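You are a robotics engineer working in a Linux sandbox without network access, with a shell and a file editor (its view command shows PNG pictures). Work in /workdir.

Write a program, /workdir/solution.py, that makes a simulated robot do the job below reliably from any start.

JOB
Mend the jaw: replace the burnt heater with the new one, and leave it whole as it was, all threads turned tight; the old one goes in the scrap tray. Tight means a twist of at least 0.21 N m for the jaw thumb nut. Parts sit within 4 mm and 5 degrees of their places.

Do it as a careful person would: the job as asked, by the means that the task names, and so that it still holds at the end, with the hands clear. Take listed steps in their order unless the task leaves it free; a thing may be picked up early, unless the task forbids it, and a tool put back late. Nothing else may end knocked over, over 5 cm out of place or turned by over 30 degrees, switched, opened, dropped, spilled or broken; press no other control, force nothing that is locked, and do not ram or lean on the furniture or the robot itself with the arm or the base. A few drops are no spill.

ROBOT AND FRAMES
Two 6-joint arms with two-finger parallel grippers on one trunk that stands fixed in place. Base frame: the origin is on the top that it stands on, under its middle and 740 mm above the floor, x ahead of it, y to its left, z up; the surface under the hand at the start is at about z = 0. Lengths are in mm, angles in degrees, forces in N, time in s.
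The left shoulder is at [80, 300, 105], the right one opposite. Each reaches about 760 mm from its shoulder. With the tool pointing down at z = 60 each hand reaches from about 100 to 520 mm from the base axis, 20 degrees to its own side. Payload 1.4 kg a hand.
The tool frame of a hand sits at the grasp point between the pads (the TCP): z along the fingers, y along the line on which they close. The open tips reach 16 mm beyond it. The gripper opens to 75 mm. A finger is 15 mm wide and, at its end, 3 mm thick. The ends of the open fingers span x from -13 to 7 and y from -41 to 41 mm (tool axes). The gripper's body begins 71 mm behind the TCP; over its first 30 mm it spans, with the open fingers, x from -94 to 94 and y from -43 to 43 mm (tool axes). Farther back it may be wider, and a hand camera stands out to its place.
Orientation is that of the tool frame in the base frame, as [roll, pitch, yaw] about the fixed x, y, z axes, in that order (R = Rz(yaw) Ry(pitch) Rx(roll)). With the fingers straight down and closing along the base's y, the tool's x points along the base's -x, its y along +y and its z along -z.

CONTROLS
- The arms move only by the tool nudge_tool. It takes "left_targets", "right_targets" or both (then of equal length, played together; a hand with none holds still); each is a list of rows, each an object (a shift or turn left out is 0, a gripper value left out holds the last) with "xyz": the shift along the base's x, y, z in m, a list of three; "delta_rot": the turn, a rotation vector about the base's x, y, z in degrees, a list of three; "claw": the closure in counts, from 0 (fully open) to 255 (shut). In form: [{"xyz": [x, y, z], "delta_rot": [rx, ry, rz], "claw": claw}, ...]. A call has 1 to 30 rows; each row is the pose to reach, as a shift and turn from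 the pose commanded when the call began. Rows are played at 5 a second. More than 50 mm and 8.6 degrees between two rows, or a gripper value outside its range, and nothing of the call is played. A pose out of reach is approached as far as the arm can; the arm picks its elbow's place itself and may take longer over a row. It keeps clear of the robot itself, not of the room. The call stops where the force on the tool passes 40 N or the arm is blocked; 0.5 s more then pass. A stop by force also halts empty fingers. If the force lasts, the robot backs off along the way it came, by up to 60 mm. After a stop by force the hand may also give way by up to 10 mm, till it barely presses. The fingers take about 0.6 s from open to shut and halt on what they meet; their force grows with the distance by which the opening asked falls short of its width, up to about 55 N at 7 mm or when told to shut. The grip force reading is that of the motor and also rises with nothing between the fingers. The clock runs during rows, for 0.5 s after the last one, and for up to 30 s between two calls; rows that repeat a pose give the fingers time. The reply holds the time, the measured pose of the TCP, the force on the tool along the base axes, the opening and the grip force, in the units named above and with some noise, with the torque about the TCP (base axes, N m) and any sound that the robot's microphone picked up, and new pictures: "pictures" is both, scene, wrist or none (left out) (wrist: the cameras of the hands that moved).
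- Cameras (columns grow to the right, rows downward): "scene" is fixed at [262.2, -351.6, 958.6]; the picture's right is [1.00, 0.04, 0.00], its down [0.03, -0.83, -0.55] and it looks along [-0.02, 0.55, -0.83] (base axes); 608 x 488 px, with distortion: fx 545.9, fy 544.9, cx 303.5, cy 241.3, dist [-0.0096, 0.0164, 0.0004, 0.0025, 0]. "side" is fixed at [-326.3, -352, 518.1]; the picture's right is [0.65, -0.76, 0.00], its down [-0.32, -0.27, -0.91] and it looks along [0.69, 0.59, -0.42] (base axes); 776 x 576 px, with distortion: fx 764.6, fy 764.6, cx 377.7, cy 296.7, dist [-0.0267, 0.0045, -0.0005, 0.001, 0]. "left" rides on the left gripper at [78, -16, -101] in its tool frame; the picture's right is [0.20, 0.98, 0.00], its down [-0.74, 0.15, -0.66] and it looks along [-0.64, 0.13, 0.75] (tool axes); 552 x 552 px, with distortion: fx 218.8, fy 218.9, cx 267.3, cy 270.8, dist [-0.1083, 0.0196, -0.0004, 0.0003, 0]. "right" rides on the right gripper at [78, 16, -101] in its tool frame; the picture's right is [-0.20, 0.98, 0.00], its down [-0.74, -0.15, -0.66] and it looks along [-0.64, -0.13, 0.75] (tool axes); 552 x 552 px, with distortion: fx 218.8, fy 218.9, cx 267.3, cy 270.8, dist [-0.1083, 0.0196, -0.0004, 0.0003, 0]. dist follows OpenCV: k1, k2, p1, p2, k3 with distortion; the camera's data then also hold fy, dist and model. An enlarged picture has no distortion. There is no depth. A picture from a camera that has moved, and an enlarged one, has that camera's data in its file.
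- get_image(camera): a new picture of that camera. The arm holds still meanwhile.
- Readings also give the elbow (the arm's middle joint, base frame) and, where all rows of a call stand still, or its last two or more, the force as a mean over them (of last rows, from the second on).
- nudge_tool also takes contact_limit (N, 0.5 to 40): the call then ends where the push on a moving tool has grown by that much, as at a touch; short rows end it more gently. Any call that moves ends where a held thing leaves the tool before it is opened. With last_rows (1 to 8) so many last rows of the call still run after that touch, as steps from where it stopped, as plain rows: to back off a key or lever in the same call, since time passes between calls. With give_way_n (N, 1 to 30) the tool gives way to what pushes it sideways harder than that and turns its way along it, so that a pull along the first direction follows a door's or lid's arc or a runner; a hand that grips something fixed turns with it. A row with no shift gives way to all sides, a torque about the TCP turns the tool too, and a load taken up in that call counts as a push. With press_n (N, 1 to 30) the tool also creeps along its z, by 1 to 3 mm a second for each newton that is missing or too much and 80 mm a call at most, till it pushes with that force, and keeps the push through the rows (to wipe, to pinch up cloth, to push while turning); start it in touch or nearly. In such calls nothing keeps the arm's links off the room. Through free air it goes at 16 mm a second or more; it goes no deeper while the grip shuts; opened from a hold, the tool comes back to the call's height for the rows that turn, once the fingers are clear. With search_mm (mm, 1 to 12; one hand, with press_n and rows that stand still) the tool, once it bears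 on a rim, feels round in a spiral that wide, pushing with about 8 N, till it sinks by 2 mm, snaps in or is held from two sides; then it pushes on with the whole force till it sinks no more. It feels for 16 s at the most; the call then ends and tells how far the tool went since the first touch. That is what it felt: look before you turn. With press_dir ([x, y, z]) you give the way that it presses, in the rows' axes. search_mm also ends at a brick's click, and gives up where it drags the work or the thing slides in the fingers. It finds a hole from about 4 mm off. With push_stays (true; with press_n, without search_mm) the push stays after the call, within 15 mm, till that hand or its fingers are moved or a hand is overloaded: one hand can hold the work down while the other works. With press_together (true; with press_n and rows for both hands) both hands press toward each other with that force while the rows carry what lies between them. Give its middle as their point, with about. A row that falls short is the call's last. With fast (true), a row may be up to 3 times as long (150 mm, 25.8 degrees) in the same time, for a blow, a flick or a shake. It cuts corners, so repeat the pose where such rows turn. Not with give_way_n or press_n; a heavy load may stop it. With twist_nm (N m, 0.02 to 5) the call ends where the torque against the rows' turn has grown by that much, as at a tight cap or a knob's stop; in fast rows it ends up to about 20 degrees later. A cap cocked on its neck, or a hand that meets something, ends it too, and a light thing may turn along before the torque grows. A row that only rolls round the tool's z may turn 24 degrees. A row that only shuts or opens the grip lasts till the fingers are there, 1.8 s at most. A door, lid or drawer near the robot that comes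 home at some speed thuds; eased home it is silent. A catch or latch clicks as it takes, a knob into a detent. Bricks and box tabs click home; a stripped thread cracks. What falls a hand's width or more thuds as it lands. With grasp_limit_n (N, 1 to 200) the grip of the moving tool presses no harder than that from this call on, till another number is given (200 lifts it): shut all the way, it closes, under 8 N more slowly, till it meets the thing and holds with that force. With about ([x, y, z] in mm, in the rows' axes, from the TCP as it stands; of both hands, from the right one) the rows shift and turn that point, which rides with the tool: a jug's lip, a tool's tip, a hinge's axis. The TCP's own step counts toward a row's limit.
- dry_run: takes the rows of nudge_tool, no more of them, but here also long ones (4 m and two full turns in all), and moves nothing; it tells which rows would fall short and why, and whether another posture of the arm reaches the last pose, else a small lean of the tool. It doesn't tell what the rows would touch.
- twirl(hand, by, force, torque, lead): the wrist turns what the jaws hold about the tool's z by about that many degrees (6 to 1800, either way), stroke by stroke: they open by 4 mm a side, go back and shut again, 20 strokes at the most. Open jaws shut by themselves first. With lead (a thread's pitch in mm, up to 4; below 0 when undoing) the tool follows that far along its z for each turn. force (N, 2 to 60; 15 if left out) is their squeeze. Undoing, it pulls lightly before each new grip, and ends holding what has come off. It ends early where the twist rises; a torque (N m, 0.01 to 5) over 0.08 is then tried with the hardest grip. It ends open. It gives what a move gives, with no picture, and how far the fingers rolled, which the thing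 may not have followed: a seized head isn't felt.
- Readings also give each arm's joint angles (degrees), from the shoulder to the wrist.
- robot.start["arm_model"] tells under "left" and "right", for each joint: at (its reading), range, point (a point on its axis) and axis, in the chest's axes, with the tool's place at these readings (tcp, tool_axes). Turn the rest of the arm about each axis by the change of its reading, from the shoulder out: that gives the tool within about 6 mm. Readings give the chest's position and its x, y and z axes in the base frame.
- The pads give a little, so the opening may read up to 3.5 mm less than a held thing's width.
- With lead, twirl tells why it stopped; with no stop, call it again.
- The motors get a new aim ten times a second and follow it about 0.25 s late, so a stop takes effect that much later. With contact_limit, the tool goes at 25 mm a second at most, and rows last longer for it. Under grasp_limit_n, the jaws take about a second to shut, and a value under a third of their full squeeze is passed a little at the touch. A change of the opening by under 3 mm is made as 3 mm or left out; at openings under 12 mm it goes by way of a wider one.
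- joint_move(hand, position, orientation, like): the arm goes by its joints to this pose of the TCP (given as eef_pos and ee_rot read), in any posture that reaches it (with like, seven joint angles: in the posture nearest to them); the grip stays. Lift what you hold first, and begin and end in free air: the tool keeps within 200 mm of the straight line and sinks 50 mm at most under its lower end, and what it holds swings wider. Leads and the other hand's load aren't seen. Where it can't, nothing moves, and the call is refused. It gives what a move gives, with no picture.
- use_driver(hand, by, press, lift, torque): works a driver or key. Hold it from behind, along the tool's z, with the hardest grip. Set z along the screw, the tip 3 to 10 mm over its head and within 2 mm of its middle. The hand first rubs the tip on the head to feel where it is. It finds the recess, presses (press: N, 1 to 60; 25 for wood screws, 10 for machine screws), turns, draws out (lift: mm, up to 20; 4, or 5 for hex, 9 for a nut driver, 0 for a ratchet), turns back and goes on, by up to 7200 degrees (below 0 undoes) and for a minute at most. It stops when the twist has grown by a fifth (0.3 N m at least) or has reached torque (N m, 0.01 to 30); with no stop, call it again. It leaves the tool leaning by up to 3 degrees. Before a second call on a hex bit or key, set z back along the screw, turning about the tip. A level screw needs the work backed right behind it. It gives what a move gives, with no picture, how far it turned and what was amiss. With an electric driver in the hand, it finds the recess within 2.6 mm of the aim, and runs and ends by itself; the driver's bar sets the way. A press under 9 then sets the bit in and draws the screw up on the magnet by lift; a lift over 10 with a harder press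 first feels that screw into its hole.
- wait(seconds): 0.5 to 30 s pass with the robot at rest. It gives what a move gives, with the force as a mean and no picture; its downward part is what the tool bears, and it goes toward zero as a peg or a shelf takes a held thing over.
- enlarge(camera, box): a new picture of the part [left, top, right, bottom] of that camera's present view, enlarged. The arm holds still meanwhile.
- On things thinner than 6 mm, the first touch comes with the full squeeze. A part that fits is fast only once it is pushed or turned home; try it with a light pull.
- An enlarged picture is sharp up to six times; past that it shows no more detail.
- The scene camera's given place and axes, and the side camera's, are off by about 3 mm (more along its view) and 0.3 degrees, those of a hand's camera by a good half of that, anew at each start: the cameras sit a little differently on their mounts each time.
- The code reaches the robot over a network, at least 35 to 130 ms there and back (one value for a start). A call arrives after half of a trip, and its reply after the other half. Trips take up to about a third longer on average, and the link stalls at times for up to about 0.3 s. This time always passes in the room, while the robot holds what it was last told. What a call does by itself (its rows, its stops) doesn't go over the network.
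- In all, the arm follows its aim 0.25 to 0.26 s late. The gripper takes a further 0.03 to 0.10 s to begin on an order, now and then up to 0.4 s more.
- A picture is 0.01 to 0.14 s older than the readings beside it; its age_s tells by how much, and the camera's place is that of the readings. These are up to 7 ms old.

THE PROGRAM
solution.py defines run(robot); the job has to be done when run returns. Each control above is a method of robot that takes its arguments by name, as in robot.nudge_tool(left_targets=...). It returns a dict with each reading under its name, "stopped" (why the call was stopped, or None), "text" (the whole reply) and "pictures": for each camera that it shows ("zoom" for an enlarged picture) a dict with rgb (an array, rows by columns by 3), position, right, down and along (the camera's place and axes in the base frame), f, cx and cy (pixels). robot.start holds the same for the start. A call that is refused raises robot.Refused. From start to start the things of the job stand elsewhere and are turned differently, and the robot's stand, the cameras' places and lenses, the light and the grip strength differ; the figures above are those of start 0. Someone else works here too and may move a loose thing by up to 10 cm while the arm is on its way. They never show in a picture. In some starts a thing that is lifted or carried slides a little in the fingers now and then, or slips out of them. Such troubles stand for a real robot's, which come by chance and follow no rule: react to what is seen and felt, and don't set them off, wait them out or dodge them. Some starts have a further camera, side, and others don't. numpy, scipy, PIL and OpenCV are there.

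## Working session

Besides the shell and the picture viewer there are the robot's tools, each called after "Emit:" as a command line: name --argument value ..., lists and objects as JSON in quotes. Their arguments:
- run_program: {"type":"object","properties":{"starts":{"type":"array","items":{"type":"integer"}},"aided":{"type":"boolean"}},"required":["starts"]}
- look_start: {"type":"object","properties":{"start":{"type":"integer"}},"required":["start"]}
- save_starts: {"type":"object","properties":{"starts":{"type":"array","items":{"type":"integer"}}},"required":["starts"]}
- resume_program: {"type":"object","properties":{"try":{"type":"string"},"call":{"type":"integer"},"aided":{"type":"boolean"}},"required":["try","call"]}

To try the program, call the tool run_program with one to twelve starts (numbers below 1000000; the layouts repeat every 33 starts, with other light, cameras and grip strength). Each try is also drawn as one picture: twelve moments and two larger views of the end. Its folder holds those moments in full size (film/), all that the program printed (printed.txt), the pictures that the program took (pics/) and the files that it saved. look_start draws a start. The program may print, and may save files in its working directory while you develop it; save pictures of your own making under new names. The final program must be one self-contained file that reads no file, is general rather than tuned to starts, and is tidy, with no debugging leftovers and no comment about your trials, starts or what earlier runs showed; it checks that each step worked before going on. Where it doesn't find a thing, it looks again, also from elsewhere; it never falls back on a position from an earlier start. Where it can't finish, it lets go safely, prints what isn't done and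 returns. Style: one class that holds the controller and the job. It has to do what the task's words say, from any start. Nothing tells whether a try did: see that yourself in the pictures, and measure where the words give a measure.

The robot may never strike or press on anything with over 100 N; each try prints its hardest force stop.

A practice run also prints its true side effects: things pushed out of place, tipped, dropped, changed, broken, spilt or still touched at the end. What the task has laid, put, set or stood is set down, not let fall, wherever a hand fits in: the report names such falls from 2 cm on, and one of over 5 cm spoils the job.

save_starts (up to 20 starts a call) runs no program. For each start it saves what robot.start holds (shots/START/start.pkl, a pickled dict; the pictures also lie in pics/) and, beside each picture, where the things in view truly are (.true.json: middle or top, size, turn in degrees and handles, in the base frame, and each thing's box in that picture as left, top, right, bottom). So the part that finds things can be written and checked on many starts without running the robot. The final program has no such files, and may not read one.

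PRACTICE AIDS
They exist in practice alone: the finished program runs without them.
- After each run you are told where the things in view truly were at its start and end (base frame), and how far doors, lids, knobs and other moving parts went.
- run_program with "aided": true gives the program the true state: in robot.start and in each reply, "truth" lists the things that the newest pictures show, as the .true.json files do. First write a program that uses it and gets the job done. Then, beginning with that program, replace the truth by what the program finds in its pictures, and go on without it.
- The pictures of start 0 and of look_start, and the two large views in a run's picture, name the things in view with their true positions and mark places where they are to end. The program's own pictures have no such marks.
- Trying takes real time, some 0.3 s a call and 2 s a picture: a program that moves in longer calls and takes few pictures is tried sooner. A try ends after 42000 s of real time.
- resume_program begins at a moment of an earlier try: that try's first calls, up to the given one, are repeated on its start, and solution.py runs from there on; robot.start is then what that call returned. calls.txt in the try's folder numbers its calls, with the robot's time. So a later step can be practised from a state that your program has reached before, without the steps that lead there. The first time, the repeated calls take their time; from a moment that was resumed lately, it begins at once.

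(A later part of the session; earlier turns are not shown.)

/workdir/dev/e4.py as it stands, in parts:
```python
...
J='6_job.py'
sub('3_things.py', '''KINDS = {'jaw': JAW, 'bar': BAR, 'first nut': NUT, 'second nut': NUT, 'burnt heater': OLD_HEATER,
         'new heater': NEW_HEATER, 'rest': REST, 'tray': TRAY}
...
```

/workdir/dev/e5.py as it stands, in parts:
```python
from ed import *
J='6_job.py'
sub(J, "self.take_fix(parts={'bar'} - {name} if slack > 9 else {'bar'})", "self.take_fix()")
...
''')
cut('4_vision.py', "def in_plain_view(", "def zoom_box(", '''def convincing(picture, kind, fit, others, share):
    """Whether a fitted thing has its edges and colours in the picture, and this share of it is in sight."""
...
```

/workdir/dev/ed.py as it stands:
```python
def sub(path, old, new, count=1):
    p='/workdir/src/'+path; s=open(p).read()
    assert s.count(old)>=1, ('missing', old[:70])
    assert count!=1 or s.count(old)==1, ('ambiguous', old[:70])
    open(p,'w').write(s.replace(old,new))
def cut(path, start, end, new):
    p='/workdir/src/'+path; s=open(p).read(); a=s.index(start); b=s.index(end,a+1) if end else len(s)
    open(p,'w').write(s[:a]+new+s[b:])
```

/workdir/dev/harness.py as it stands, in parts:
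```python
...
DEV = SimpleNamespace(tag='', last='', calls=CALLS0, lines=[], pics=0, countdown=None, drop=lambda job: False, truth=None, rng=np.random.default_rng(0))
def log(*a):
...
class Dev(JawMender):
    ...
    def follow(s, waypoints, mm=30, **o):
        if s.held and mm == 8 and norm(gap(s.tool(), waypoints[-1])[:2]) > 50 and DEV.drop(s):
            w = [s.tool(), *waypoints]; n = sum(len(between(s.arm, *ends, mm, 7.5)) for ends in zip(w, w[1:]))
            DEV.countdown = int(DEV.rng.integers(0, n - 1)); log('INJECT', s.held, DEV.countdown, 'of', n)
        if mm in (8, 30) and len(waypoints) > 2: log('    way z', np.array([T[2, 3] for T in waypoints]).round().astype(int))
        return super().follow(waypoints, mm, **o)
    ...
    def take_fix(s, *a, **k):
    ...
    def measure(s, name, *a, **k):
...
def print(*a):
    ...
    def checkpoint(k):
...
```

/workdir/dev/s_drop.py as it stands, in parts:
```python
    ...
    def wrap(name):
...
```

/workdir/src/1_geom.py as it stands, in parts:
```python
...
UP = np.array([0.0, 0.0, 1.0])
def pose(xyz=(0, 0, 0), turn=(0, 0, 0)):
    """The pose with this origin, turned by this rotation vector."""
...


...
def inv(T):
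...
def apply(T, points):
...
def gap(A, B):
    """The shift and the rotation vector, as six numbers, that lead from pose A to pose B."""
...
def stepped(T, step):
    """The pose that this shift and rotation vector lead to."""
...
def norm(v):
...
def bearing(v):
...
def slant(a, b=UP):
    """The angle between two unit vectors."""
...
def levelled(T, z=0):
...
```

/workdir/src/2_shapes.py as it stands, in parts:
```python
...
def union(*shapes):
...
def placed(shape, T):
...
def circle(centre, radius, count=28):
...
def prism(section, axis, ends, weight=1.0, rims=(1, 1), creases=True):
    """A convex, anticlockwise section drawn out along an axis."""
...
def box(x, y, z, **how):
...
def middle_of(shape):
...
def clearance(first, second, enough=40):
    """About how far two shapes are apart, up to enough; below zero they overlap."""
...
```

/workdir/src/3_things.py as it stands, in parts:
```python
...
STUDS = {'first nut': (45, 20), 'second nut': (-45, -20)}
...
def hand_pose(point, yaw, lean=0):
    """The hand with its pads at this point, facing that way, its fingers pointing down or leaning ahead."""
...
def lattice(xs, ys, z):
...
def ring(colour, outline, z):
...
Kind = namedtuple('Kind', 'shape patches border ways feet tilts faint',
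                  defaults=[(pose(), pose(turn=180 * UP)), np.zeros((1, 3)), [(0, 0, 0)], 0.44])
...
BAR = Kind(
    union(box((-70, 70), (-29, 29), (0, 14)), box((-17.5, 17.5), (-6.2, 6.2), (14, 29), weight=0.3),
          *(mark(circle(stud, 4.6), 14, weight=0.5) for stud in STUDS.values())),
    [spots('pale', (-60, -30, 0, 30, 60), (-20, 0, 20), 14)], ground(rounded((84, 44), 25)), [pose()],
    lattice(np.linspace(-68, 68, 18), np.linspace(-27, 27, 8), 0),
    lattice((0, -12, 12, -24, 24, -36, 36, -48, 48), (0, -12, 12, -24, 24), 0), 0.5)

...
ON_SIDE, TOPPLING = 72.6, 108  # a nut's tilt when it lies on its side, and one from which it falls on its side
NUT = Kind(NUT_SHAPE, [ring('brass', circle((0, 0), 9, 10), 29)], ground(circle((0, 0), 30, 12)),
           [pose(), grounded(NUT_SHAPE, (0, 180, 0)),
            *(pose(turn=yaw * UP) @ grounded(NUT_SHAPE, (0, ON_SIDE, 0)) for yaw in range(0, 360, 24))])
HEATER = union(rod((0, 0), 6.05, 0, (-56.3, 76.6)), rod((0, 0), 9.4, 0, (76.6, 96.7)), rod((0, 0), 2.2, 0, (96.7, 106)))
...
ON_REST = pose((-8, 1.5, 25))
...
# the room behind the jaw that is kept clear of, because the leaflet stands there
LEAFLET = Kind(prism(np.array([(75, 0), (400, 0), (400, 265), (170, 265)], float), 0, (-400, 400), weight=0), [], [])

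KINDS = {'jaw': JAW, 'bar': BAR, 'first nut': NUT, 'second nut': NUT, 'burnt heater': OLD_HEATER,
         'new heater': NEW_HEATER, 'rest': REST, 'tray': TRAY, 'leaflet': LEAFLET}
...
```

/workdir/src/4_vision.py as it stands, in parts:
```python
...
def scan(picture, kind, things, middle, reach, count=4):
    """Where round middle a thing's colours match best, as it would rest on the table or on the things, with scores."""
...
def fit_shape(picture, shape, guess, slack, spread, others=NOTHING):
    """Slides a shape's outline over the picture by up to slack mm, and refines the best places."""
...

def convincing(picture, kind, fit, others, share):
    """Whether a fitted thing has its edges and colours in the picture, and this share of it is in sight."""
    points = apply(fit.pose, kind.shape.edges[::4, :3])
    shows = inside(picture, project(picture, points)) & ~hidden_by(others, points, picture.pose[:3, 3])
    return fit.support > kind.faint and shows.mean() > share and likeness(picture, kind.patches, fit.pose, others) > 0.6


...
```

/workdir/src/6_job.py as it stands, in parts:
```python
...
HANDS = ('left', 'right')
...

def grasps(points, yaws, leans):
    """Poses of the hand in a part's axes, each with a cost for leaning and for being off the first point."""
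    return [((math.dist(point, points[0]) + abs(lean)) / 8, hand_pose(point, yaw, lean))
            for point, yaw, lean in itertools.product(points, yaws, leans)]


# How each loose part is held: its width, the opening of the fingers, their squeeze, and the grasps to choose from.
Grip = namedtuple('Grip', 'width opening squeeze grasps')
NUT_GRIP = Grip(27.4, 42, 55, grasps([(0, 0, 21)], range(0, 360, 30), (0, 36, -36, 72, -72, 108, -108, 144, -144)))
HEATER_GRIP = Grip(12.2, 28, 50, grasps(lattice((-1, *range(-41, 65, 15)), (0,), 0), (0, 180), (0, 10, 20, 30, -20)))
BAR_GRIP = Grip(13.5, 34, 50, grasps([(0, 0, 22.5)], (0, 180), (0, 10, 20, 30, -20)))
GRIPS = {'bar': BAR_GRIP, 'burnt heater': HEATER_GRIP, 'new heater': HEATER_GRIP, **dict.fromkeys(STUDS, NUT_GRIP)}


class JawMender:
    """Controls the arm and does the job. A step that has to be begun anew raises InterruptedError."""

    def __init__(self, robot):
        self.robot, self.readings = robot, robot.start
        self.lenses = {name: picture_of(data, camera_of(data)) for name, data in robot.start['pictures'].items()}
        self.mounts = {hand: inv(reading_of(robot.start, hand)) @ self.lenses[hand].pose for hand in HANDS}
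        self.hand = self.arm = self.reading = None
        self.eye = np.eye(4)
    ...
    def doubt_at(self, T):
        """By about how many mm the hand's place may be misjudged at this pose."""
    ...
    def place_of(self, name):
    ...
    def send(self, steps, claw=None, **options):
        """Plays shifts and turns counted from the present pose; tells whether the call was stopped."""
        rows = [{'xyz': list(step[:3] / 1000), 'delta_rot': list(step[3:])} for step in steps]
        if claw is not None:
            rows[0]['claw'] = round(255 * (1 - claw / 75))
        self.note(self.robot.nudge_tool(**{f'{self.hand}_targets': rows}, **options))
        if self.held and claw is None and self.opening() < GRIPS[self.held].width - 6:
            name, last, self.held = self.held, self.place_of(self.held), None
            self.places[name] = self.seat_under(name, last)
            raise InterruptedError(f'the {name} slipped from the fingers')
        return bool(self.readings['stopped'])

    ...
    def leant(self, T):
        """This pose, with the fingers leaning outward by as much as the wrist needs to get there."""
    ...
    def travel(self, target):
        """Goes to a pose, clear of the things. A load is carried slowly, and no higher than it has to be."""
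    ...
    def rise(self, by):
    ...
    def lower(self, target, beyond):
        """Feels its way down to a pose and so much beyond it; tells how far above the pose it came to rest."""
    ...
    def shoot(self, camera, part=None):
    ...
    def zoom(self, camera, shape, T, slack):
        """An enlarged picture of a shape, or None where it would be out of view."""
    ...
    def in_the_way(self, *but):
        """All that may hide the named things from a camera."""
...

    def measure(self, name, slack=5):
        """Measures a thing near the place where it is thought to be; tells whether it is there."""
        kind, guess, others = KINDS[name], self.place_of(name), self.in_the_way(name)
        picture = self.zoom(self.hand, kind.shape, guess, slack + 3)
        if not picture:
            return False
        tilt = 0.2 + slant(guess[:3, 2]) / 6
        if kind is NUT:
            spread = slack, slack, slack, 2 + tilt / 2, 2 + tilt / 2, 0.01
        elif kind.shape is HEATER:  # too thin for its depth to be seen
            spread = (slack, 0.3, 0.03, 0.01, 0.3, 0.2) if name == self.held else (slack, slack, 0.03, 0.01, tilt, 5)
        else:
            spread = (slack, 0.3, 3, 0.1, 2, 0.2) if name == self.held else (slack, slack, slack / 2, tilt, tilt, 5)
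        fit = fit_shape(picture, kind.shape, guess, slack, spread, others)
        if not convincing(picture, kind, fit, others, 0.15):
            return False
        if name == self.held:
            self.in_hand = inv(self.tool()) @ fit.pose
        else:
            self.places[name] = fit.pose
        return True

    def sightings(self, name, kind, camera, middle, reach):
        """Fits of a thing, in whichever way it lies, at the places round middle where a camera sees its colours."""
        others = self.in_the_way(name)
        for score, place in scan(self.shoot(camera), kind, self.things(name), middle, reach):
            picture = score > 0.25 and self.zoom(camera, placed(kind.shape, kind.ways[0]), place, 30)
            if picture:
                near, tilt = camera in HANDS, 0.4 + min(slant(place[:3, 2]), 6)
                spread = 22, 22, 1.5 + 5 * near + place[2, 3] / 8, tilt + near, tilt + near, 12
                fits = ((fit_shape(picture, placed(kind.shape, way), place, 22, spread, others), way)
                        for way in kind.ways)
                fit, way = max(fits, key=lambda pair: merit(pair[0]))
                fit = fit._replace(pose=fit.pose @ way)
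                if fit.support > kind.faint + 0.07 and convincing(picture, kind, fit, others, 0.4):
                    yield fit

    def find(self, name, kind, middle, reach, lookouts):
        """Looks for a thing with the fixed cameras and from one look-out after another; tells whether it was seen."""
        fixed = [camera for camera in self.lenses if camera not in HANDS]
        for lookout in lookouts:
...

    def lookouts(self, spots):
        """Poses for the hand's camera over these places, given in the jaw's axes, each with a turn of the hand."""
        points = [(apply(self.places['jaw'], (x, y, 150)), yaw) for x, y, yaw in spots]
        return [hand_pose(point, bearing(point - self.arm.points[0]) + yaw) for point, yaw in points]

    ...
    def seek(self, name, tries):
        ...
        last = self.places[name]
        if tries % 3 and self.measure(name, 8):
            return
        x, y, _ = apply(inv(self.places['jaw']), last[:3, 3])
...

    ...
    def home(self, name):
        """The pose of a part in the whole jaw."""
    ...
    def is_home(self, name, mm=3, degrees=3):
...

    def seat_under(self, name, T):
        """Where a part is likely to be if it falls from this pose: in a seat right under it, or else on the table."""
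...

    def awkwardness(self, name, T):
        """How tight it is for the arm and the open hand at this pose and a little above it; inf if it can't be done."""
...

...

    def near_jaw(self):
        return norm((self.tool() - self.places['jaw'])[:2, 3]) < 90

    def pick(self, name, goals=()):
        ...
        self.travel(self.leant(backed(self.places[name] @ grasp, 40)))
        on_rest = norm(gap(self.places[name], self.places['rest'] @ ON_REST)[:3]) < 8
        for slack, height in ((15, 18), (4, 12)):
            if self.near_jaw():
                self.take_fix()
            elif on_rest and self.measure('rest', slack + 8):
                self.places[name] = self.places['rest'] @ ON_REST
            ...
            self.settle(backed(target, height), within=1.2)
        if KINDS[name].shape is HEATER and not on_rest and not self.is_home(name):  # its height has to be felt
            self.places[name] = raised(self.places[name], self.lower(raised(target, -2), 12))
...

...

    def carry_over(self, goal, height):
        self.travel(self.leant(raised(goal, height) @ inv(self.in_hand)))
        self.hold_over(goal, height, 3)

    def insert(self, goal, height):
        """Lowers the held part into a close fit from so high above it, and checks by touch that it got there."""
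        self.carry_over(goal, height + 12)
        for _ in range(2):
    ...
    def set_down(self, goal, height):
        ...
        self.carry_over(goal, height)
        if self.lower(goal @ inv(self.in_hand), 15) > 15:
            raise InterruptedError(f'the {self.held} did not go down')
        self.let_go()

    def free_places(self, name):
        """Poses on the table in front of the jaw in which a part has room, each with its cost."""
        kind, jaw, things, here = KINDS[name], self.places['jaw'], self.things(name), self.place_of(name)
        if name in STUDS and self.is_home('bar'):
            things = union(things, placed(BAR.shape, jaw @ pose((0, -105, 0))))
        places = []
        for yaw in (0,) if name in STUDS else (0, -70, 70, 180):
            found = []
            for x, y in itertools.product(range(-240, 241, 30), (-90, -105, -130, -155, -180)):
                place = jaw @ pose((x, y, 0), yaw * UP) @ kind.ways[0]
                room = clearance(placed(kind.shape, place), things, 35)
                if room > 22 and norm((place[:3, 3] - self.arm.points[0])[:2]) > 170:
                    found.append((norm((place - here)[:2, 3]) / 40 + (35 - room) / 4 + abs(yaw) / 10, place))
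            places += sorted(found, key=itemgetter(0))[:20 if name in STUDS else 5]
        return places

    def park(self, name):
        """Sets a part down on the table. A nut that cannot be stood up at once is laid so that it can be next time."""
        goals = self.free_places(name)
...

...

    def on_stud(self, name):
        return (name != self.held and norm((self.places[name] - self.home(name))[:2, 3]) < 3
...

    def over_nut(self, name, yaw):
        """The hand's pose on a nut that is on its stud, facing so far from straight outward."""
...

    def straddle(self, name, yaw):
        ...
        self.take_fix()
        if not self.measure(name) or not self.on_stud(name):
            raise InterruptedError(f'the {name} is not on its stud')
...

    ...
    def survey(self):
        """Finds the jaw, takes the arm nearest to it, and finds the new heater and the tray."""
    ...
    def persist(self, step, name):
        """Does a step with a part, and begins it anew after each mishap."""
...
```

```bash
cd /workdir/dev && cat > e6.py <<'EOF'
from ed import *
J='6_job.py'
sub('3_things.py', "LEAFLET = Kind(prism(np.array([(75, 0), (400, 0), (400, 265), (170, 265)], float), 0, (-400, 400), weight=0), [], [])",
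'''LEAFLET = Kind(union(prism(np.array([(80, 0), (400, 0), (400, 265), (175, 265)], float), 0, (-400, 400), weight=0),
                     box((-400, 400), (90, 400), (0, 80), weight=0)), [], [])''')
sub('3_things.py', "lattice((0, -12, 12, -24, 24, -36, 36, -48, 48), (0, -12, 12, -24, 24), 0), 0.5)", "lattice(sorted(range(-36, 37, 12), key=abs), sorted(range(-48, 49, 12), key=abs), 0), 0.5)")
sub('3_things.py', "[ring('brass', circle((0, 0), 9, 10), 29)]", "[ring('brass', circle((0, 0), 8, 10), 25)]")
cut(J, "def grasps(", "class JawMender", '''def grasps(points, yaws, leans):
    """Poses of the hand in a part's axes, each with a cost for leaning and for being off the first point and yaw."""
    return [((math.dist(point, points[0]) + abs(lean)) / 8 + (yaw != yaws[0]) / 2, hand_pose(point, yaw, lean))
            for point, yaw, lean in itertools.product(points, yaws, leans)]


# How a loose part is handled: its width, the opening of the fingers, their squeeze, how far it may shift and turn
# between them, the grasps to choose from, and the costs of the yaws at which it is set down in front of the jaw.
Grip = namedtuple('Grip', 'width opening squeeze play grasps yaws')
NUT_GRIP = Grip(27.4, 42, 55, (12, 12, 12, 2, 2, 0.01),
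                grasps([(0, 0, 21)], range(0, 360, 30), (0, 36, -36, 72, -72, 108, -108, 144, -144)), {0: 0})
HEATER_GRIP = Grip(12.2, 28, 50, (12, 0.3, 0.03, 0.01, 0.3, 0.2),
                   grasps(lattice((-1, *range(-41, 65, 15)), (0,), 0), (0, 180), (0, 10, 20, 30, -20)),
                   {0: 0, 70: 7, -70: 7, 180: 15})
BAR_GRIP = Grip(13.5, 34, 50, (12, 0.3, 3, 0.1, 2, 0.2), grasps([(0, 0, 22.5)], (180, 0), (0, 10, 20, 30, -20)),
                {90: 0, -90: 0, 0: 8, 180: 8})
GRIPS = {'bar': BAR_GRIP, 'burnt heater': HEATER_GRIP, 'new heater': HEATER_GRIP, **dict.fromkeys(STUDS, NUT_GRIP)}


''')
sub(J, "            self.places[name] = self.seat_under(name, last)\n", '''            seat = self.seat_near(name, last, 7)
            self.places[name] = levelled(last, KINDS[name].ways[0][2, 3]) if seat is None else seat
''')
cut(J, "    def measure(self", "    def lookouts(self", '''    def measure(self, name, slack=5):
        """Measures a thing near the place where it is thought to be; tells whether it is there."""
        kind, place, others = KINDS[name], self.place_of(name), self.in_the_way(name)
        picture = self.zoom(self.hand, kind.shape, place, slack + 3)
        if not picture:
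            return False
        if name == self.held:
            frame, spread = place, np.minimum(GRIPS[name].play, slack)
        else:
            tilt = 2 if kind is NUT else 0.2 + slant(place[:3, 2]) / 6
            depth = slack / 2 if place[2, 3] > 35 else (self.doubt_at(place) + tilt) / 2
            frame, spread = levelled(place, place[2, 3]), np.array([slack, slack, depth, tilt, tilt, 5])
            if kind.shape is HEATER:  # it is round, and too thin for its depth to be seen
                spread[2:4] = 0.02
        fit = fit_lying(picture, kind.shape, frame, [inv(frame) @ place], slack, spread, others)
        if not convincing(picture, kind, fit, others, 0.15):
            return False
        if name == self.held:
            self.in_hand = inv(self.tool()) @ fit.pose
        else:
            self.places[name] = fit.pose
        return True

    def sightings(self, name, kind, camera, middle, reach):
        """Poses of a thing, in whichever way it lies, that a camera shows round middle, each with how sure it is."""
        others, centre = self.in_the_way(name), middle_of(kind.shape)
        twins = [apply(T, centre) for other, T in self.places.items() if other != name and KINDS[other] is kind]
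        doubt = self.doubt_at(self.tool()) if camera == self.hand else 0
        for score, place in scan(self.shoot(camera), kind, self.things(name), middle, reach):
            picture = score > 0.25 and self.zoom(camera, placed(kind.shape, kind.ways[0]), place, 30)
            if picture:
                tilt = 0.4 + doubt / 8 + min(slant(place[:3, 2]), 6)
                spread = 22, 22, 1 + doubt / 2 + place[2, 3] / 8, tilt, tilt, 12
                fit = fit_lying(picture, kind.shape, place, kind.ways, 22, spread, others)
                alone = all(math.dist(twin, apply(fit.pose, centre)) > 22 for twin in twins)
                if alone and fit.support > kind.faint + 0.07 and convincing(picture, kind, fit, others, 0.4):
                    yield fit.support - kind.faint + score / 3, fit.pose

    def find(self, name, kind, middle, reach, lookouts):
        """Looks for a thing with the fixed cameras and from one look-out after another; tells whether it was seen."""
        fixed = [camera for camera in self.lenses if camera not in HANDS]
        for lookout in lookouts:
            if lookout is not None:
                self.travel(self.leant(lookout))
                if 'jaw' in self.places:
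                    self.take_fix(12, parts=())
            found = []
            for sighting in itertools.chain(*(self.sightings(name, kind, camera, middle, reach)
                                              for camera in (fixed if lookout is None else [self.hand, *fixed]))):
                found.append(sighting)
                if sighting[0] > 0.45:
                    break
            if found:
                self.places[name] = max(found, key=itemgetter(0))[1]
                return True
        return False

''')
sub('4_vision.py', "def convincing(", '''def fit_lying(picture, shape, place, ways, slack, spread, others):
    """The best fit of a shape that lies at a place in one of these ways; spread is in the axes of the place."""
    fits = ((fit_shape(picture, placed(shape, way), place, slack, spread, others), way) for way in ways)
    return max((fit._replace(pose=fit.pose @ way) for fit, way in fits), key=merit)


def convincing(''')
sub(J, "        if tries % 3 and self.measure(name, 8):\n", "        if tries % 3 and self.is_seated(name) and self.measure(name, 8):\n")
cut(J, "    def seat_under(", "    def awkwardness(", '''    def seat_near(self, name, T, mm):
        """The seat of a part in the jaw or on the rest, if this pose is right over it; else None."""
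        seats = self.home(name), self.places['rest'] @ ON_REST
        return next((seat for seat in seats if norm((seat - T)[:2, 3]) < mm), None)

    def is_seated(self, name):
        place = self.place_of(name)
        seat = self.seat_near(name, place, 3 if name in STUDS else 8)
        return name != self.held and seat is not None and -4 < (place - seat)[2, 3] < 11 and slant(place[:3, 2]) < 12

''')
sub(J, '''    def near_jaw(self):
        return norm((self.tool() - self.places['jaw'])[:2, 3]) < 90
''', '''    def near_jaw(self, T, mm=90):
        return norm((T - self.places['jaw'])[:2, 3]) < mm
''')
sub(J, "self.near_jaw():", "self.near_jaw(self.tool()):", 0)
sub(J, '''        on_rest = norm(gap(self.places[name], self.places['rest'] @ ON_REST)[:3]) < 8
''', '''        seated = self.is_seated(name)
''')
sub(J, "            elif on_rest and self.measure('rest', slack + 8):", "            elif seated and self.measure('rest', slack + 8):")
sub(J, "HEATER and not on_rest and not self.is_home(name):", "HEATER and not seated:")
sub(J, '''    def carry_over(self, goal, height):
''', '''    def carry_over(self, goal, height):
        """Carries the held part over its goal. The bar crosses the jaw's edge lengthwise, so it cannot tip over it."""
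        jaw, tool = self.places['jaw'], self.tool()
        if self.held == 'bar' and self.near_jaw(tool, 45) != self.near_jaw(goal, 45):
            turn = wrap(bearing(jaw[:, 1]) - bearing(tool[:, 1]) + 90)
            self.travel(stepped(tool, np.r_[jaw[:3, 3] + 114 * UP - tool[:3, 3], 0, 0, turn]))
''')
sub(J, '''        if self.lower(goal @ inv(self.in_hand), 15) > 15:
''', '''        if self.lower(goal @ inv(self.in_hand), 15) > 15:
            self.rise(height)
''')
cut(J, "    def free_places(self", "    def park(self", '''    def free_places(self, name):
        """Other poses on the table in front of the jaw in which a part has room, each with its cost."""
        kind, jaw, here = KINDS[name], self.places['jaw'], self.place_of(name)
        things = union(self.things(name), placed(kind.shape, levelled(here)))
        if name in STUDS and self.is_home('bar'):
            things = union(things, placed(BAR.shape, jaw @ pose((0, -140, 0), 90 * UP)))
        places = []
        for yaw, cost in GRIPS[name].yaws.items():
            found = []
            for x, y in itertools.product(range(-240, 241, 30), range(-90, -200, -25)):
                place = jaw @ pose((x, y, 0), yaw * UP) @ kind.ways[0]
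                room = clearance(placed(kind.shape, place), things, 35)
                if room > 22 and norm((place[:3, 3] - self.arm.points[0])[:2]) > 150:
                    found.append((cost + norm((place - here)[:2, 3]) / 25 + (35 - room) / 10, place))
            places += sorted(found, key=itemgetter(0))[:30 // len(GRIPS[name].yaws)]
        return places

''')
cut(J, "    def on_stud(self", "    def over_nut(self", "")
sub(J, "self.on_stud(name)", "self.is_seated(name)", 0)
EOF
python3 e6.py && cat > s_loop.py <<'EOF'
def script(job, checkpoint):
    """Repeats single carries with a drop injected in each."""
    DEV.rng = np.random.default_rng(zlib.crc32(str(job.robot.start['left_force']).encode()) + 2)
    fresh = [0]
    def drop(job):
        fresh[0] -= 1
        return fresh[0] == 0
    DEV.drop = drop
    n = [0]
    def step(f, name, nth=0):
        n[0] += 1; log('==', n[0], f.__name__, name); fresh[0] = nth; DEV.countdown = None
        job.persist(f, name); checkpoint(n[0] + 1)
    job.survey()
    step(job.take_off, 'first nut'); step(job.take_off, 'second nut')
    for k in range(7):
        step(job.take_off, 'bar', 1 + (k % 3 > 0))
        step(job.close, 'bar', 1 + (k % 3 == 2))
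    print('all done')
EOF
sed -i 's/norm(gap(s.tool(), waypoints\[-1\])\[:2\]) > 50 and DEV.drop/norm(gap(s.tool(), waypoints[-1])[[0, 1, 5]]) > 50 and DEV.drop/' harness.py; cd .. && ./mk loop
```

```text
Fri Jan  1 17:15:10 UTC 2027
```

Emit:
run_program --starts '[0,1,2,4,5,11]' --aided true

```text
start 0: the program ran to its end; ended at 1650 s after 1256 calls; force stops 0; side effects: none; picture: runs/025_start0/film.png
truly, at the start (base frame, mm): new heater middle [172.0, 45.0, 26.0], turned -45.0 degrees; clamp bar middle [357.0, 209.0, 65.0], turned -135.0 degrees; jaw thumb nut middle [375.0, 255.0, 79.0], turned -135.0 degrees; jaw thumb nut middle [339.0, 163.0, 79.0], turned -135.0 degrees; burnt heater middle [339.0, 190.0, 50.0], turned -34.0 degrees; scrap tray top [541.0, 407.0, 4.0], turned -133.0 degrees; scrap tray middle [541.0, 407.0, 18.0], turned -133.0 degrees; leaflet middle [502.0, -30.0, 133.0], turned -119.0 degrees
truly, at the end (base frame, mm): new heater middle [172.0, 45.0, 26.0], turned -45.0 degrees; clamp bar middle [357.0, 209.0, 65.0], turned -135.0 degrees; jaw thumb nut middle [352.0, 329.0, 15.0], turned 11.0 degrees; jaw thumb nut middle [231.0, 208.0, 15.0], turned -12.0 degrees; burnt heater middle [338.0, 190.0, 50.0], turned 135.0 degrees; scrap tray top [542.0, 408.0, 4.0], turned -133.0 degrees; leaflet middle [502.0, -30.0, 133.0], turned -119.0 degrees; scrap tray middle [542.0, 408.0, 18.0], turned -133.0 degrees
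the bar slipped from the fingers
the bar slipped from the fingers
the bar slipped from the fingers
the bar slipped from the fingers
the bar slipped from the fingers
the bar slipped from the fingers
the bar slipped from the fingers
the bar slipped from the fingers
the bar slipped from the fingers
the bar slipped from the fingers
the bar slipped from the fingers
the bar slipped from the fingers
the bar slipped from the fingers
the bar slipped from the fingers
the bar slipped from the fingers
all done
calls 1256 pics 332 clock 1649.8 real 1837

start 1: the program ran to its end; ended at 1572 s after 1246 calls; force stops 0; side effects: none; picture: runs/025_start1/film.png
truly, at the start (base frame, mm): new heater middle [520.0, -323.0, 26.0], turned 45.0 degrees; clamp bar middle [357.0, -138.0, 65.0], turned -45.0 degrees; jaw thumb nut middle [311.0, -120.0, 79.0], turned -45.0 degrees; jaw thumb nut middle [403.0, -156.0, 79.0], turned -45.0 degrees; burnt heater middle [375.0, -156.0, 50.0], turned 56.0 degrees; scrap tray top [159.0, 46.0, 4.0], turned -43.0 degrees; leaflet middle [494.0, 4.0, 133.0], turned -46.0 degrees; scrap tray middle [159.0, 46.0, 18.0], turned -43.0 degrees
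truly, at the end (base frame, mm): new heater middle [520.0, -323.0, 26.0], turned 45.0 degrees; clamp bar middle [357.0, -138.0, 65.0], turned -45.0 degrees; jaw thumb nut middle [230.0, -138.0, 15.0], turned 84.0 degrees; jaw thumb nut middle [379.0, -286.0, 15.0], turned 60.0 degrees; burnt heater middle [376.0, -157.0, 50.0], turned -135.0 degrees; scrap tray top [159.0, 46.0, 4.0], turned -43.0 degrees; leaflet middle [494.0, 4.0, 133.0], turned -46.0 degrees; scrap tray middle [159.0, 46.0, 18.0], turned -43.0 degrees
the bar slipped from the fingers
the bar slipped from the fingers
the bar slipped from the fingers
the bar slipped from the fingers
the bar slipped from the fingers
the bar slipped from the fingers
the bar slipped from the fingers
the bar slipped from the fingers
the bar slipped from the fingers
the bar slipped from the fingers
the bar slipped from the fingers
the bar slipped from the fingers
the bar slipped from the fingers
the bar slipped from the fingers
all done
calls 1246 pics 356 clock 1571.8 real 1809

start 2: the program ran to its end; ended at 703 s after 587 calls; force stops 0; side effects: none; picture: runs/025_start2/film.png
truly, at the start (base frame, mm): new heater middle [520.0, -323.0, 26.0], turned 45.0 degrees; clamp bar middle [357.0, -138.0, 65.0], turned -45.0 degrees; jaw thumb nut middle [311.0, -120.0, 79.0], turned -45.0 degrees; jaw thumb nut middle [403.0, -156.0, 79.0], turned -45.0 degrees; burnt heater middle [375.0, -156.0, 50.0], turned 56.0 degrees; scrap tray top [159.0, 46.0, 4.0], turned -43.0 degrees; leaflet middle [534.0, -19.0, 133.0], turned -54.0 degrees; scrap tray middle [159.0, 46.0, 18.0], turned -43.0 degrees
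truly, at the end (base frame, mm): new heater middle [520.0, -323.0, 26.0], turned 45.0 degrees; clamp bar middle [358.0, -129.0, 69.0], turned -69.0 degrees; jaw thumb nut middle [231.0, -139.0, 15.0], turned 94.0 degrees; jaw thumb nut middle [340.0, -282.0, 15.0], turned 64.0 degrees; burnt heater middle [376.0, -157.0, 50.0], turned -135.0 degrees; scrap tray top [159.0, 46.0, 4.0], turned -43.0 degrees; leaflet middle [534.0, -19.0, 133.0], turned -54.0 degrees; scrap tray middle [159.0, 46.0, 18.0], turned -43.0 degrees
the bar slipped from the fingers
the bar lies where the hand cannot take it
the bar lies where the hand cannot take it
the bar lies where the hand cannot take it
the bar lies where the hand cannot take it
the bar lies where the hand cannot take it
the bar lies where the hand cannot take it
the bar lies where the hand cannot take it
the bar lies where the hand cannot take it
the bar lies where the hand cannot take it
the bar lies where the hand cannot take it
^^^^^
  File "solution.py", line 1493, in script
    step(job.close, 'bar', 1 + (k % 3 == 2))
    ~~~~^^^^^^^^^^^^^^^^^^^^^^^^^^^^^^^^^^^^
  File "solution.py", line 1488, in step
    job.persist(f, name); checkpoint(n[0] + 1)
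    ~~~~~~~~~~~^^^^^^^^^
  File "solution.py", line 1339, in persist
    raise RuntimeError(f'too many mishaps with the {name}')
RuntimeError: too many mishaps with the bar

calls 587 pics 263 clock 697.8 real 1004

start 4: the program ran to its end; ended at 1466 s after 1222 calls; force stops 0; side effects: none; picture: runs/025_start4/film.png
truly, at the start (base frame, mm): new heater middle [485.0, -288.0, 26.0], turned 45.0 degrees; clamp bar middle [322.0, -103.0, 65.0], turned -45.0 degrees; jaw thumb nut middle [276.0, -85.0, 79.0], turned -45.0 degrees; jaw thumb nut middle [368.0, -120.0, 79.0], turned -45.0 degrees; burnt heater middle [340.0, -121.0, 50.0], turned 56.0 degrees; scrap tray top [124.0, 81.0, 4.0], turned -43.0 degrees; leaflet middle [532.0, -7.0, 133.0], turned -41.0 degrees; scrap tray middle [124.0, 81.0, 18.0], turned -43.0 degrees
truly, at the end (base frame, mm): new heater middle [485.0, -288.0, 26.0], turned 45.0 degrees; clamp bar middle [330.0, -268.0, 19.0], turned 45.0 degrees; jaw thumb nut middle [195.0, -104.0, 15.0], turned 98.0 degrees; jaw thumb nut middle [251.0, -272.0, 12.0], turned -12.0 degrees; burnt heater middle [340.0, -121.0, 50.0], turned -135.0 degrees; scrap tray top [124.0, 81.0, 4.0], turned -43.0 degrees; leaflet middle [532.0, -7.0, 133.0], turned -41.0 degrees; scrap tray middle [124.0, 81.0, 18.0], turned -43.0 degrees
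the bar slipped from the fingers
the bar slipped from the fingers
the bar slipped from the fingers
the bar slipped from the fingers
the bar slipped from the fingers
the bar lies where the hand cannot take it
the bar slipped from the fingers
the bar slipped from the fingers
the bar lies where the hand cannot take it
the bar lies where the hand cannot take it
the bar lies where the hand cannot take it
the fingers missed the bar
the bar is not where it was
the bar lies where the hand cannot take it
the bar lies where the hand cannot take it
the bar lies where the hand cannot take it
the bar lies where the hand cannot take it
^^^^^
  File "solution.py", line 1493, in script
    step(job.close, 'bar', 1 + (k % 3 == 2))
    ~~~~^^^^^^^^^^^^^^^^^^^^^^^^^^^^^^^^^^^^
  File "solution.py", line 1488, in step
    job.persist(f, name); checkpoint(n[0] + 1)
    ~~~~~~~~~~~^^^^^^^^^
  File "solution.py", line 1339, in persist
    raise RuntimeError(f'too many mishaps with the {name}')
RuntimeError: too many mishaps with the bar

calls 1222 pics 494 clock 1456.0 real 1868

start 5: the program ran to its end; ended at 788 s after 633 calls; force stops 0; side effects: none; picture: runs/025_start5/film.png
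truly, at the start (base frame, mm): new heater middle [556.0, -429.0, 26.0], turned 45.0 degrees; clamp bar middle [392.0, -244.0, 65.0], turned -45.0 degrees; jaw thumb nut middle [346.0, -226.0, 79.0], turned -45.0 degrees; jaw thumb nut middle [438.0, -262.0, 79.0], turned -45.0 degrees; burnt heater middle [411.0, -262.0, 50.0], turned 56.0 degrees; scrap tray top [194.0, -60.0, 4.0], turned -43.0 degrees; leaflet middle [446.0, -15.0, 133.0], turned -39.0 degrees; scrap tray middle [194.0, -60.0, 18.0], turned -43.0 degrees
truly, at the end (base frame, mm): new heater middle [556.0, -429.0, 26.0], turned 45.0 degrees; clamp bar middle [442.0, -174.0, 15.0], turned -36.0 degrees; jaw thumb nut middle [264.0, -245.0, 15.0], turned 86.0 degrees; jaw thumb nut middle [414.0, -390.0, 15.0], turned 60.0 degrees; burnt heater middle [411.0, -262.0, 50.0], turned 45.0 degrees; scrap tray top [194.0, -60.0, 4.0], turned -43.0 degrees; scrap tray middle [194.0, -60.0, 18.0], turned -43.0 degrees; leaflet middle [447.0, -13.0, 133.0], turned -39.0 degrees
the bar slipped from the fingers
the bar lies where the hand cannot take it
the bar lies where the hand cannot take it
the bar lies where the hand cannot take it
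the bar lies where the hand cannot take it
the bar lies where the hand cannot take it
the bar lies where the hand cannot take it
the bar lies where the hand cannot take it
the bar lies where the hand cannot take it
the bar lies where the hand cannot take it
the bar lies where the hand cannot take it
^^^^^
  File "solution.py", line 1493, in script
    step(job.close, 'bar', 1 + (k % 3 == 2))
    ~~~~^^^^^^^^^^^^^^^^^^^^^^^^^^^^^^^^^^^^
  File "solution.py", line 1488, in step
    job.persist(f, name); checkpoint(n[0] + 1)
    ~~~~~~~~~~~^^^^^^^^^
  File "solution.py", line 1339, in persist
    raise RuntimeError(f'too many mishaps with the {name}')
RuntimeError: too many mishaps with the bar

calls 633 pics 302 clock 777.6 real 1124

start 11: the program ran to its end; ended at 1823 s after 1444 calls; force stops 0; side effects: none; picture: runs/025_start11/film.png
truly, at the start (base frame, mm): new heater middle [520.0, -323.0, 26.0], turned 45.0 degrees; clamp bar middle [357.0, -138.0, 65.0], turned -45.0 degrees; jaw thumb nut middle [311.0, -120.0, 79.0], turned -45.0 degrees; jaw thumb nut middle [403.0, -156.0, 79.0], turned -45.0 degrees; burnt heater middle [375.0, -156.0, 50.0], turned 56.0 degrees; scrap tray top [159.0, 46.0, 4.0], turned -43.0 degrees; leaflet middle [566.0, 11.0, 133.0], turned -46.0 degrees; scrap tray middle [159.0, 46.0, 18.0], turned -43.0 degrees
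truly, at the end (base frame, mm): new heater middle [520.0, -323.0, 26.0], turned 45.0 degrees; clamp bar middle [357.0, -138.0, 65.0], turned -45.0 degrees; jaw thumb nut middle [254.0, -159.0, 12.0], turned 16.0 degrees; jaw thumb nut middle [377.0, -286.0, 15.0], turned 65.0 degrees; burnt heater middle [375.0, -156.0, 50.0], turned -135.0 degrees; scrap tray top [159.0, 47.0, 4.0], turned -43.0 degrees; leaflet middle [566.0, 11.0, 133.0], turned -46.0 degrees; scrap tray middle [159.0, 47.0, 18.0], turned -43.0 degrees
the bar slipped from the fingers
the bar slipped from the fingers
the bar slipped from the fingers
the bar slipped from the fingers
the bar slipped from the fingers
the bar slipped from the fingers
the bar slipped from the fingers
the bar slipped from the fingers
the bar is not where it was
the bar slipped from the fingers
the bar slipped from the fingers
the bar slipped from the fingers
the bar slipped from the fingers
the bar slipped from the fingers
the bar slipped from the fingers
the bar slipped from the fingers
the bar slipped from the fingers
the bar slipped from the fingers
the bar slipped from the fingers
all done
calls 1444 pics 354 clock 1823.0 real 1978
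```

```bash
cd /workdir; for s in 2 5 4; do echo "#### $s"; grep "^==\|INJ\|TRUTH\|found\|PRINT" runs/025_start$s/trace.txt | sed 's/ew heater[^;]*;//; s/nt heater.*//' | uniq | cut -c1-200 | head -${N:-44}; done
```

```text
#### 2
 < found J[ 9. -2. 49.] yaw -0 slant 0
    TRUTH  clamp bar [ 5. -1. 65.] y-0 t0; thumb nut [-40. -21.  79.] y-0 t0; thumb nut [50. 19. 79.] y-0 t0; 
 < found J[249. -15.  22.] yaw -0 slant 1
    TRUTH  clamp bar [ 5. -1. 65.] y-0 t0; thumb nut [-40. -21.  79.] y-0 t0; thumb nut [50. 19. 79.] y-0 t0; 
 < found J[-268.   -9.   13.] yaw -178 slant 1
== 1 take_off first nut
== 2 take_off second nut
== 3 take_off bar
INJECT bar 8 of 22
PRINT the bar slipped from the fingers
    TRUTH  clamp bar [-1.  6. 69.] y-24 t11; thumb nut [-83. -91.  15.] y139 t0; thumb nut [  95. -115.   15.] y109 t0; 
 < found J[ 26.  62. 103.] yaw 32 slant 58
== 4 close bar
PRINT the bar lies where the hand cannot take it
    TRUTH  clamp bar [-1.  6. 69.] y-24 t11; thumb nut [-83. -91.  15.] y139 t0; thumb nut [  95. -115.   15.] y109 t0; 
 < found J[ 98.  45. 113.] yaw 33 slant 57
PRINT the bar lies where the hand cannot take it
    TRUTH  clamp bar [-1.  6. 69.] y-24 t11; thumb nut [-83. -91.  15.] y139 t0; thumb nut [  95. -115.   15.] y109 t0; 
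 < found J[129.  55.  73.] yaw -159 slant 51
PRINT the bar lies where the hand cannot take it
    TRUTH  clamp bar [-1.  6. 69.] y-24 t11; thumb nut [-83. -91.  15.] y139 t0; thumb nut [  95. -115.   15.] y109 t0; 
 < found J[-3.  7. 65.] yaw 156 slant 12
PRINT the bar lies where the hand cannot take it
    TRUTH  clamp bar [-1.  6. 69.] y-24 t11; thumb nut [-83. -91.  15.] y139 t0; thumb nut [  95. -115.   15.] y109 t0; 
 < found J[-4.  7. 62.] yaw -24 slant 11
PRINT the bar lies where the hand cannot take it
    TRUTH  clamp bar [-1.  6. 69.] y-24 t11; thumb nut [-83. -91.  15.] y139 t0; thumb nut [  95. -115.   15.] y109 t0; 
 < found J[-4.  7. 62.] yaw 156 slant 11
PRINT the bar lies where the hand cannot take it
PRINT ^^^^^
#### 5
 < found J[ 9. -2. 49.] yaw -0 slant 0
    TRUTH  clamp bar [-1.  2. 65.] y-0 t0; thumb nut [-46. -18.  79.] y-0 t0; thumb nut [44. 21. 79.] y-0 t0; 
 < found J[245. -17.  20.] yaw 0 slant 1
    TRUTH  clamp bar [-1.  2. 65.] y-0 t0; thumb nut [-46. -18.  79.] y-0 t0; thumb nut [44. 21. 79.] y-0 t0; 
 < found J[-275.   -3.   14.] yaw -178 slant 1
== 1 take_off first nut
== 2 take_off second nut
== 3 take_off bar
INJECT bar 9 of 20
PRINT the bar slipped from the fingers
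    TRUTH  clamp bar [-15.  86.  15.] y9 t0; thumb nut [-91. -90.  15.] y131 t0; thumb nut [118. -86.  15.] y105 t0; 
 < found J[-210.   56.   66.] yaw 152 slant 50
== 4 close bar
PRINT the bar lies where the hand cannot take it
    TRUTH  clamp bar [-15.  86.  15.] y9 t0; thumb nut [-91. -90.  15.] y131 t0; thumb nut [118. -86.  15.] y105 t0; 
 < found J[-75.  64.  81.] yaw 160 slant 48
PRINT the bar lies where the hand cannot take it
    TRUTH  clamp bar [-15.  86.  15.] y9 t0; thumb nut [-91. -90.  15.] y131 t0; thumb nut [118. -86.  15.] y105 t0; 
 < found J[-235.   46.   56.] yaw 160 slant 47
PRINT the bar lies where the hand cannot take it
    TRUTH  clamp bar [-15.  86.  15.] y9 t0; thumb nut [-91. -90.  15.] y131 t0; thumb nut [118. -86.  15.] y105 t0; 
 < found J[-234.   47.   55.] yaw -23 slant 47
PRINT the bar lies where the hand cannot take it
    TRUTH  clamp bar [-15.  86.  15.] y9 t0; thumb nut [-91. -90.  15.] y131 t0; thumb nut [118. -86.  15.] y105 t0; 
 < found J[-290. -343.   33.] yaw -169 slant 45
PRINT the bar lies where the hand cannot take it
    TRUTH  clamp bar [-15.  86.  15.] y9 t0; thumb nut [-91. -90.  15.] y131 t0; thumb nut [118. -86.  15.] y105 t0; 
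 < found J[-232. -331.   75.] yaw 137 slant 55
PRINT the bar lies where the hand cannot take it
    TRUTH  clamp bar [-15.  86.  15.] y9 t0; thumb nut [-91. -90.  15.] y131 t0; thumb nut [118. -86.  15.] y105 t0; 
 < found J[-293. -344.   32.] yaw -168 slant 45
PRINT the bar lies where the hand cannot take it
    TRUTH  clamp bar [-15.  86.  15.] y9 t0; thumb nut [-91. -90.  15.] y131 t0; thumb nut [118. -86.  15.] y105 t0; 
 < found J[-231. -332.   72.] yaw 136 slant 55
PRINT the bar lies where the hand cannot take it
    TRUTH  clamp bar [-15.  86.  15.] y9 t0; thumb nut [-91. -90.  15.] y131 t0; thumb nut [118. -86.  15.] y105 t0; 
 < found J[-291. -345.   31.] yaw -169 slant 45
PRINT the bar lies where the hand cannot take it
    TRUTH  clamp bar [-15.  86.  15.] y9 t0; thumb nut [-91. -90.  15.] y131 t0; thumb nut [118. -86.  15.] y105 t0; 
 < found J[-291. -345.   31.] yaw -169 slant 45
PRINT the bar lies where the hand cannot take it
PRINT ^^^^^
#### 4
 < found J[ 9. -2. 49.] yaw -0 slant 0
    TRUTH  clamp bar [ 2. -3. 65.] y0 t0; thumb nut [-43. -23.  79.] y0 t0; thumb nut [46. 18. 79.] y0 t0; 
 < found J[243. -16.  20.] yaw 0 slant 0
    TRUTH  clamp bar [ 2. -3. 65.] y0 t0; thumb nut [-43. -23.  79.] y0 t0; thumb nut [46. 18. 79.] y0 t0; 
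 < found J[-268.  -11.   13.] yaw -178 slant 1
== 1 take_off first nut
== 2 take_off second nut
== 3 take_off bar
INJECT bar 11 of 22
== 4 close bar
INJECT bar 5 of 33
PRINT the bar slipped from the fingers
    TRUTH  clamp bar [   3. -125.   15.] y-92 t0; thumb nut [-87. -93.  15.] y143 t0; thumb nut [  94. -117.   15.] y112 t0; 
 < found J[   2. -123.   11.] yaw 88 slant 1
== 5 take_off bar
INJECT bar 15 of 33
PRINT the bar slipped from the fingers
    TRUTH  clamp bar [  0. -92.  41.] y-90 t23; thumb nut [-87. -93.  15.] y143 t0; thumb nut [  94. -117.   15.] y112 t0; 
 < found J[ -1. -88.  38.] yaw 90 slant 23
== 6 close bar
INJECT bar 24 of 50
PRINT the bar slipped from the fingers
    TRUTH  clamp bar [115. -96.  22.] y-95 t15; thumb nut [-87. -93.  15.] y143 t0; thumb nut [  70. -174.   12.] y34 t72; 
 < found J[113. -93.  17.] yaw 85 slant 13
== 7 take_off bar
INJECT bar 21 of 31
PRINT the bar slipped from the fingers
    TRUTH  clamp bar [  20. -117.   19.] y-83 t3; thumb nut [-87. -93.  15.] y143 t0; thumb nut [  71. -173.   12.] y33 t72; 
 < found J[  21. -112.   11.] yaw -86 slant 1
== 8 close bar
INJECT bar 10 of 18
PRINT the bar slipped from the fingers
    TRUTH  clamp bar [ 0.  1. 70.] y-45 t11; thumb nut [-87. -93.  15.] y143 t0; thumb nut [  71. -173.   12.] y33 t72; 
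 < found J[ 27.  31. 109.] yaw 79 slant 46
PRINT the bar lies where the hand cannot take it
    TRUTH  clamp bar [ 0.  1. 70.] y-45 t11; thumb nut [-87. -93.  15.] y143 t0; thumb nut [  71. -173.   12.] y33 t72; 
 < found J[-1.  3. 67.] yaw 135 slant 11
== 9 take_off bar
INJECT bar 10 of 22
PRINT the bar slipped from the fingers
    TRUTH  clamp bar [-2. 11. 68.] y132 t11; thumb nut [-87. -93.  15.] y143 t0; thumb nut [  71. -173.   12.] y33 t72; 
 < found J[-4. 13. 65.] yaw 132 slant 11
== 10 close bar
INJECT bar 17 of 50
```

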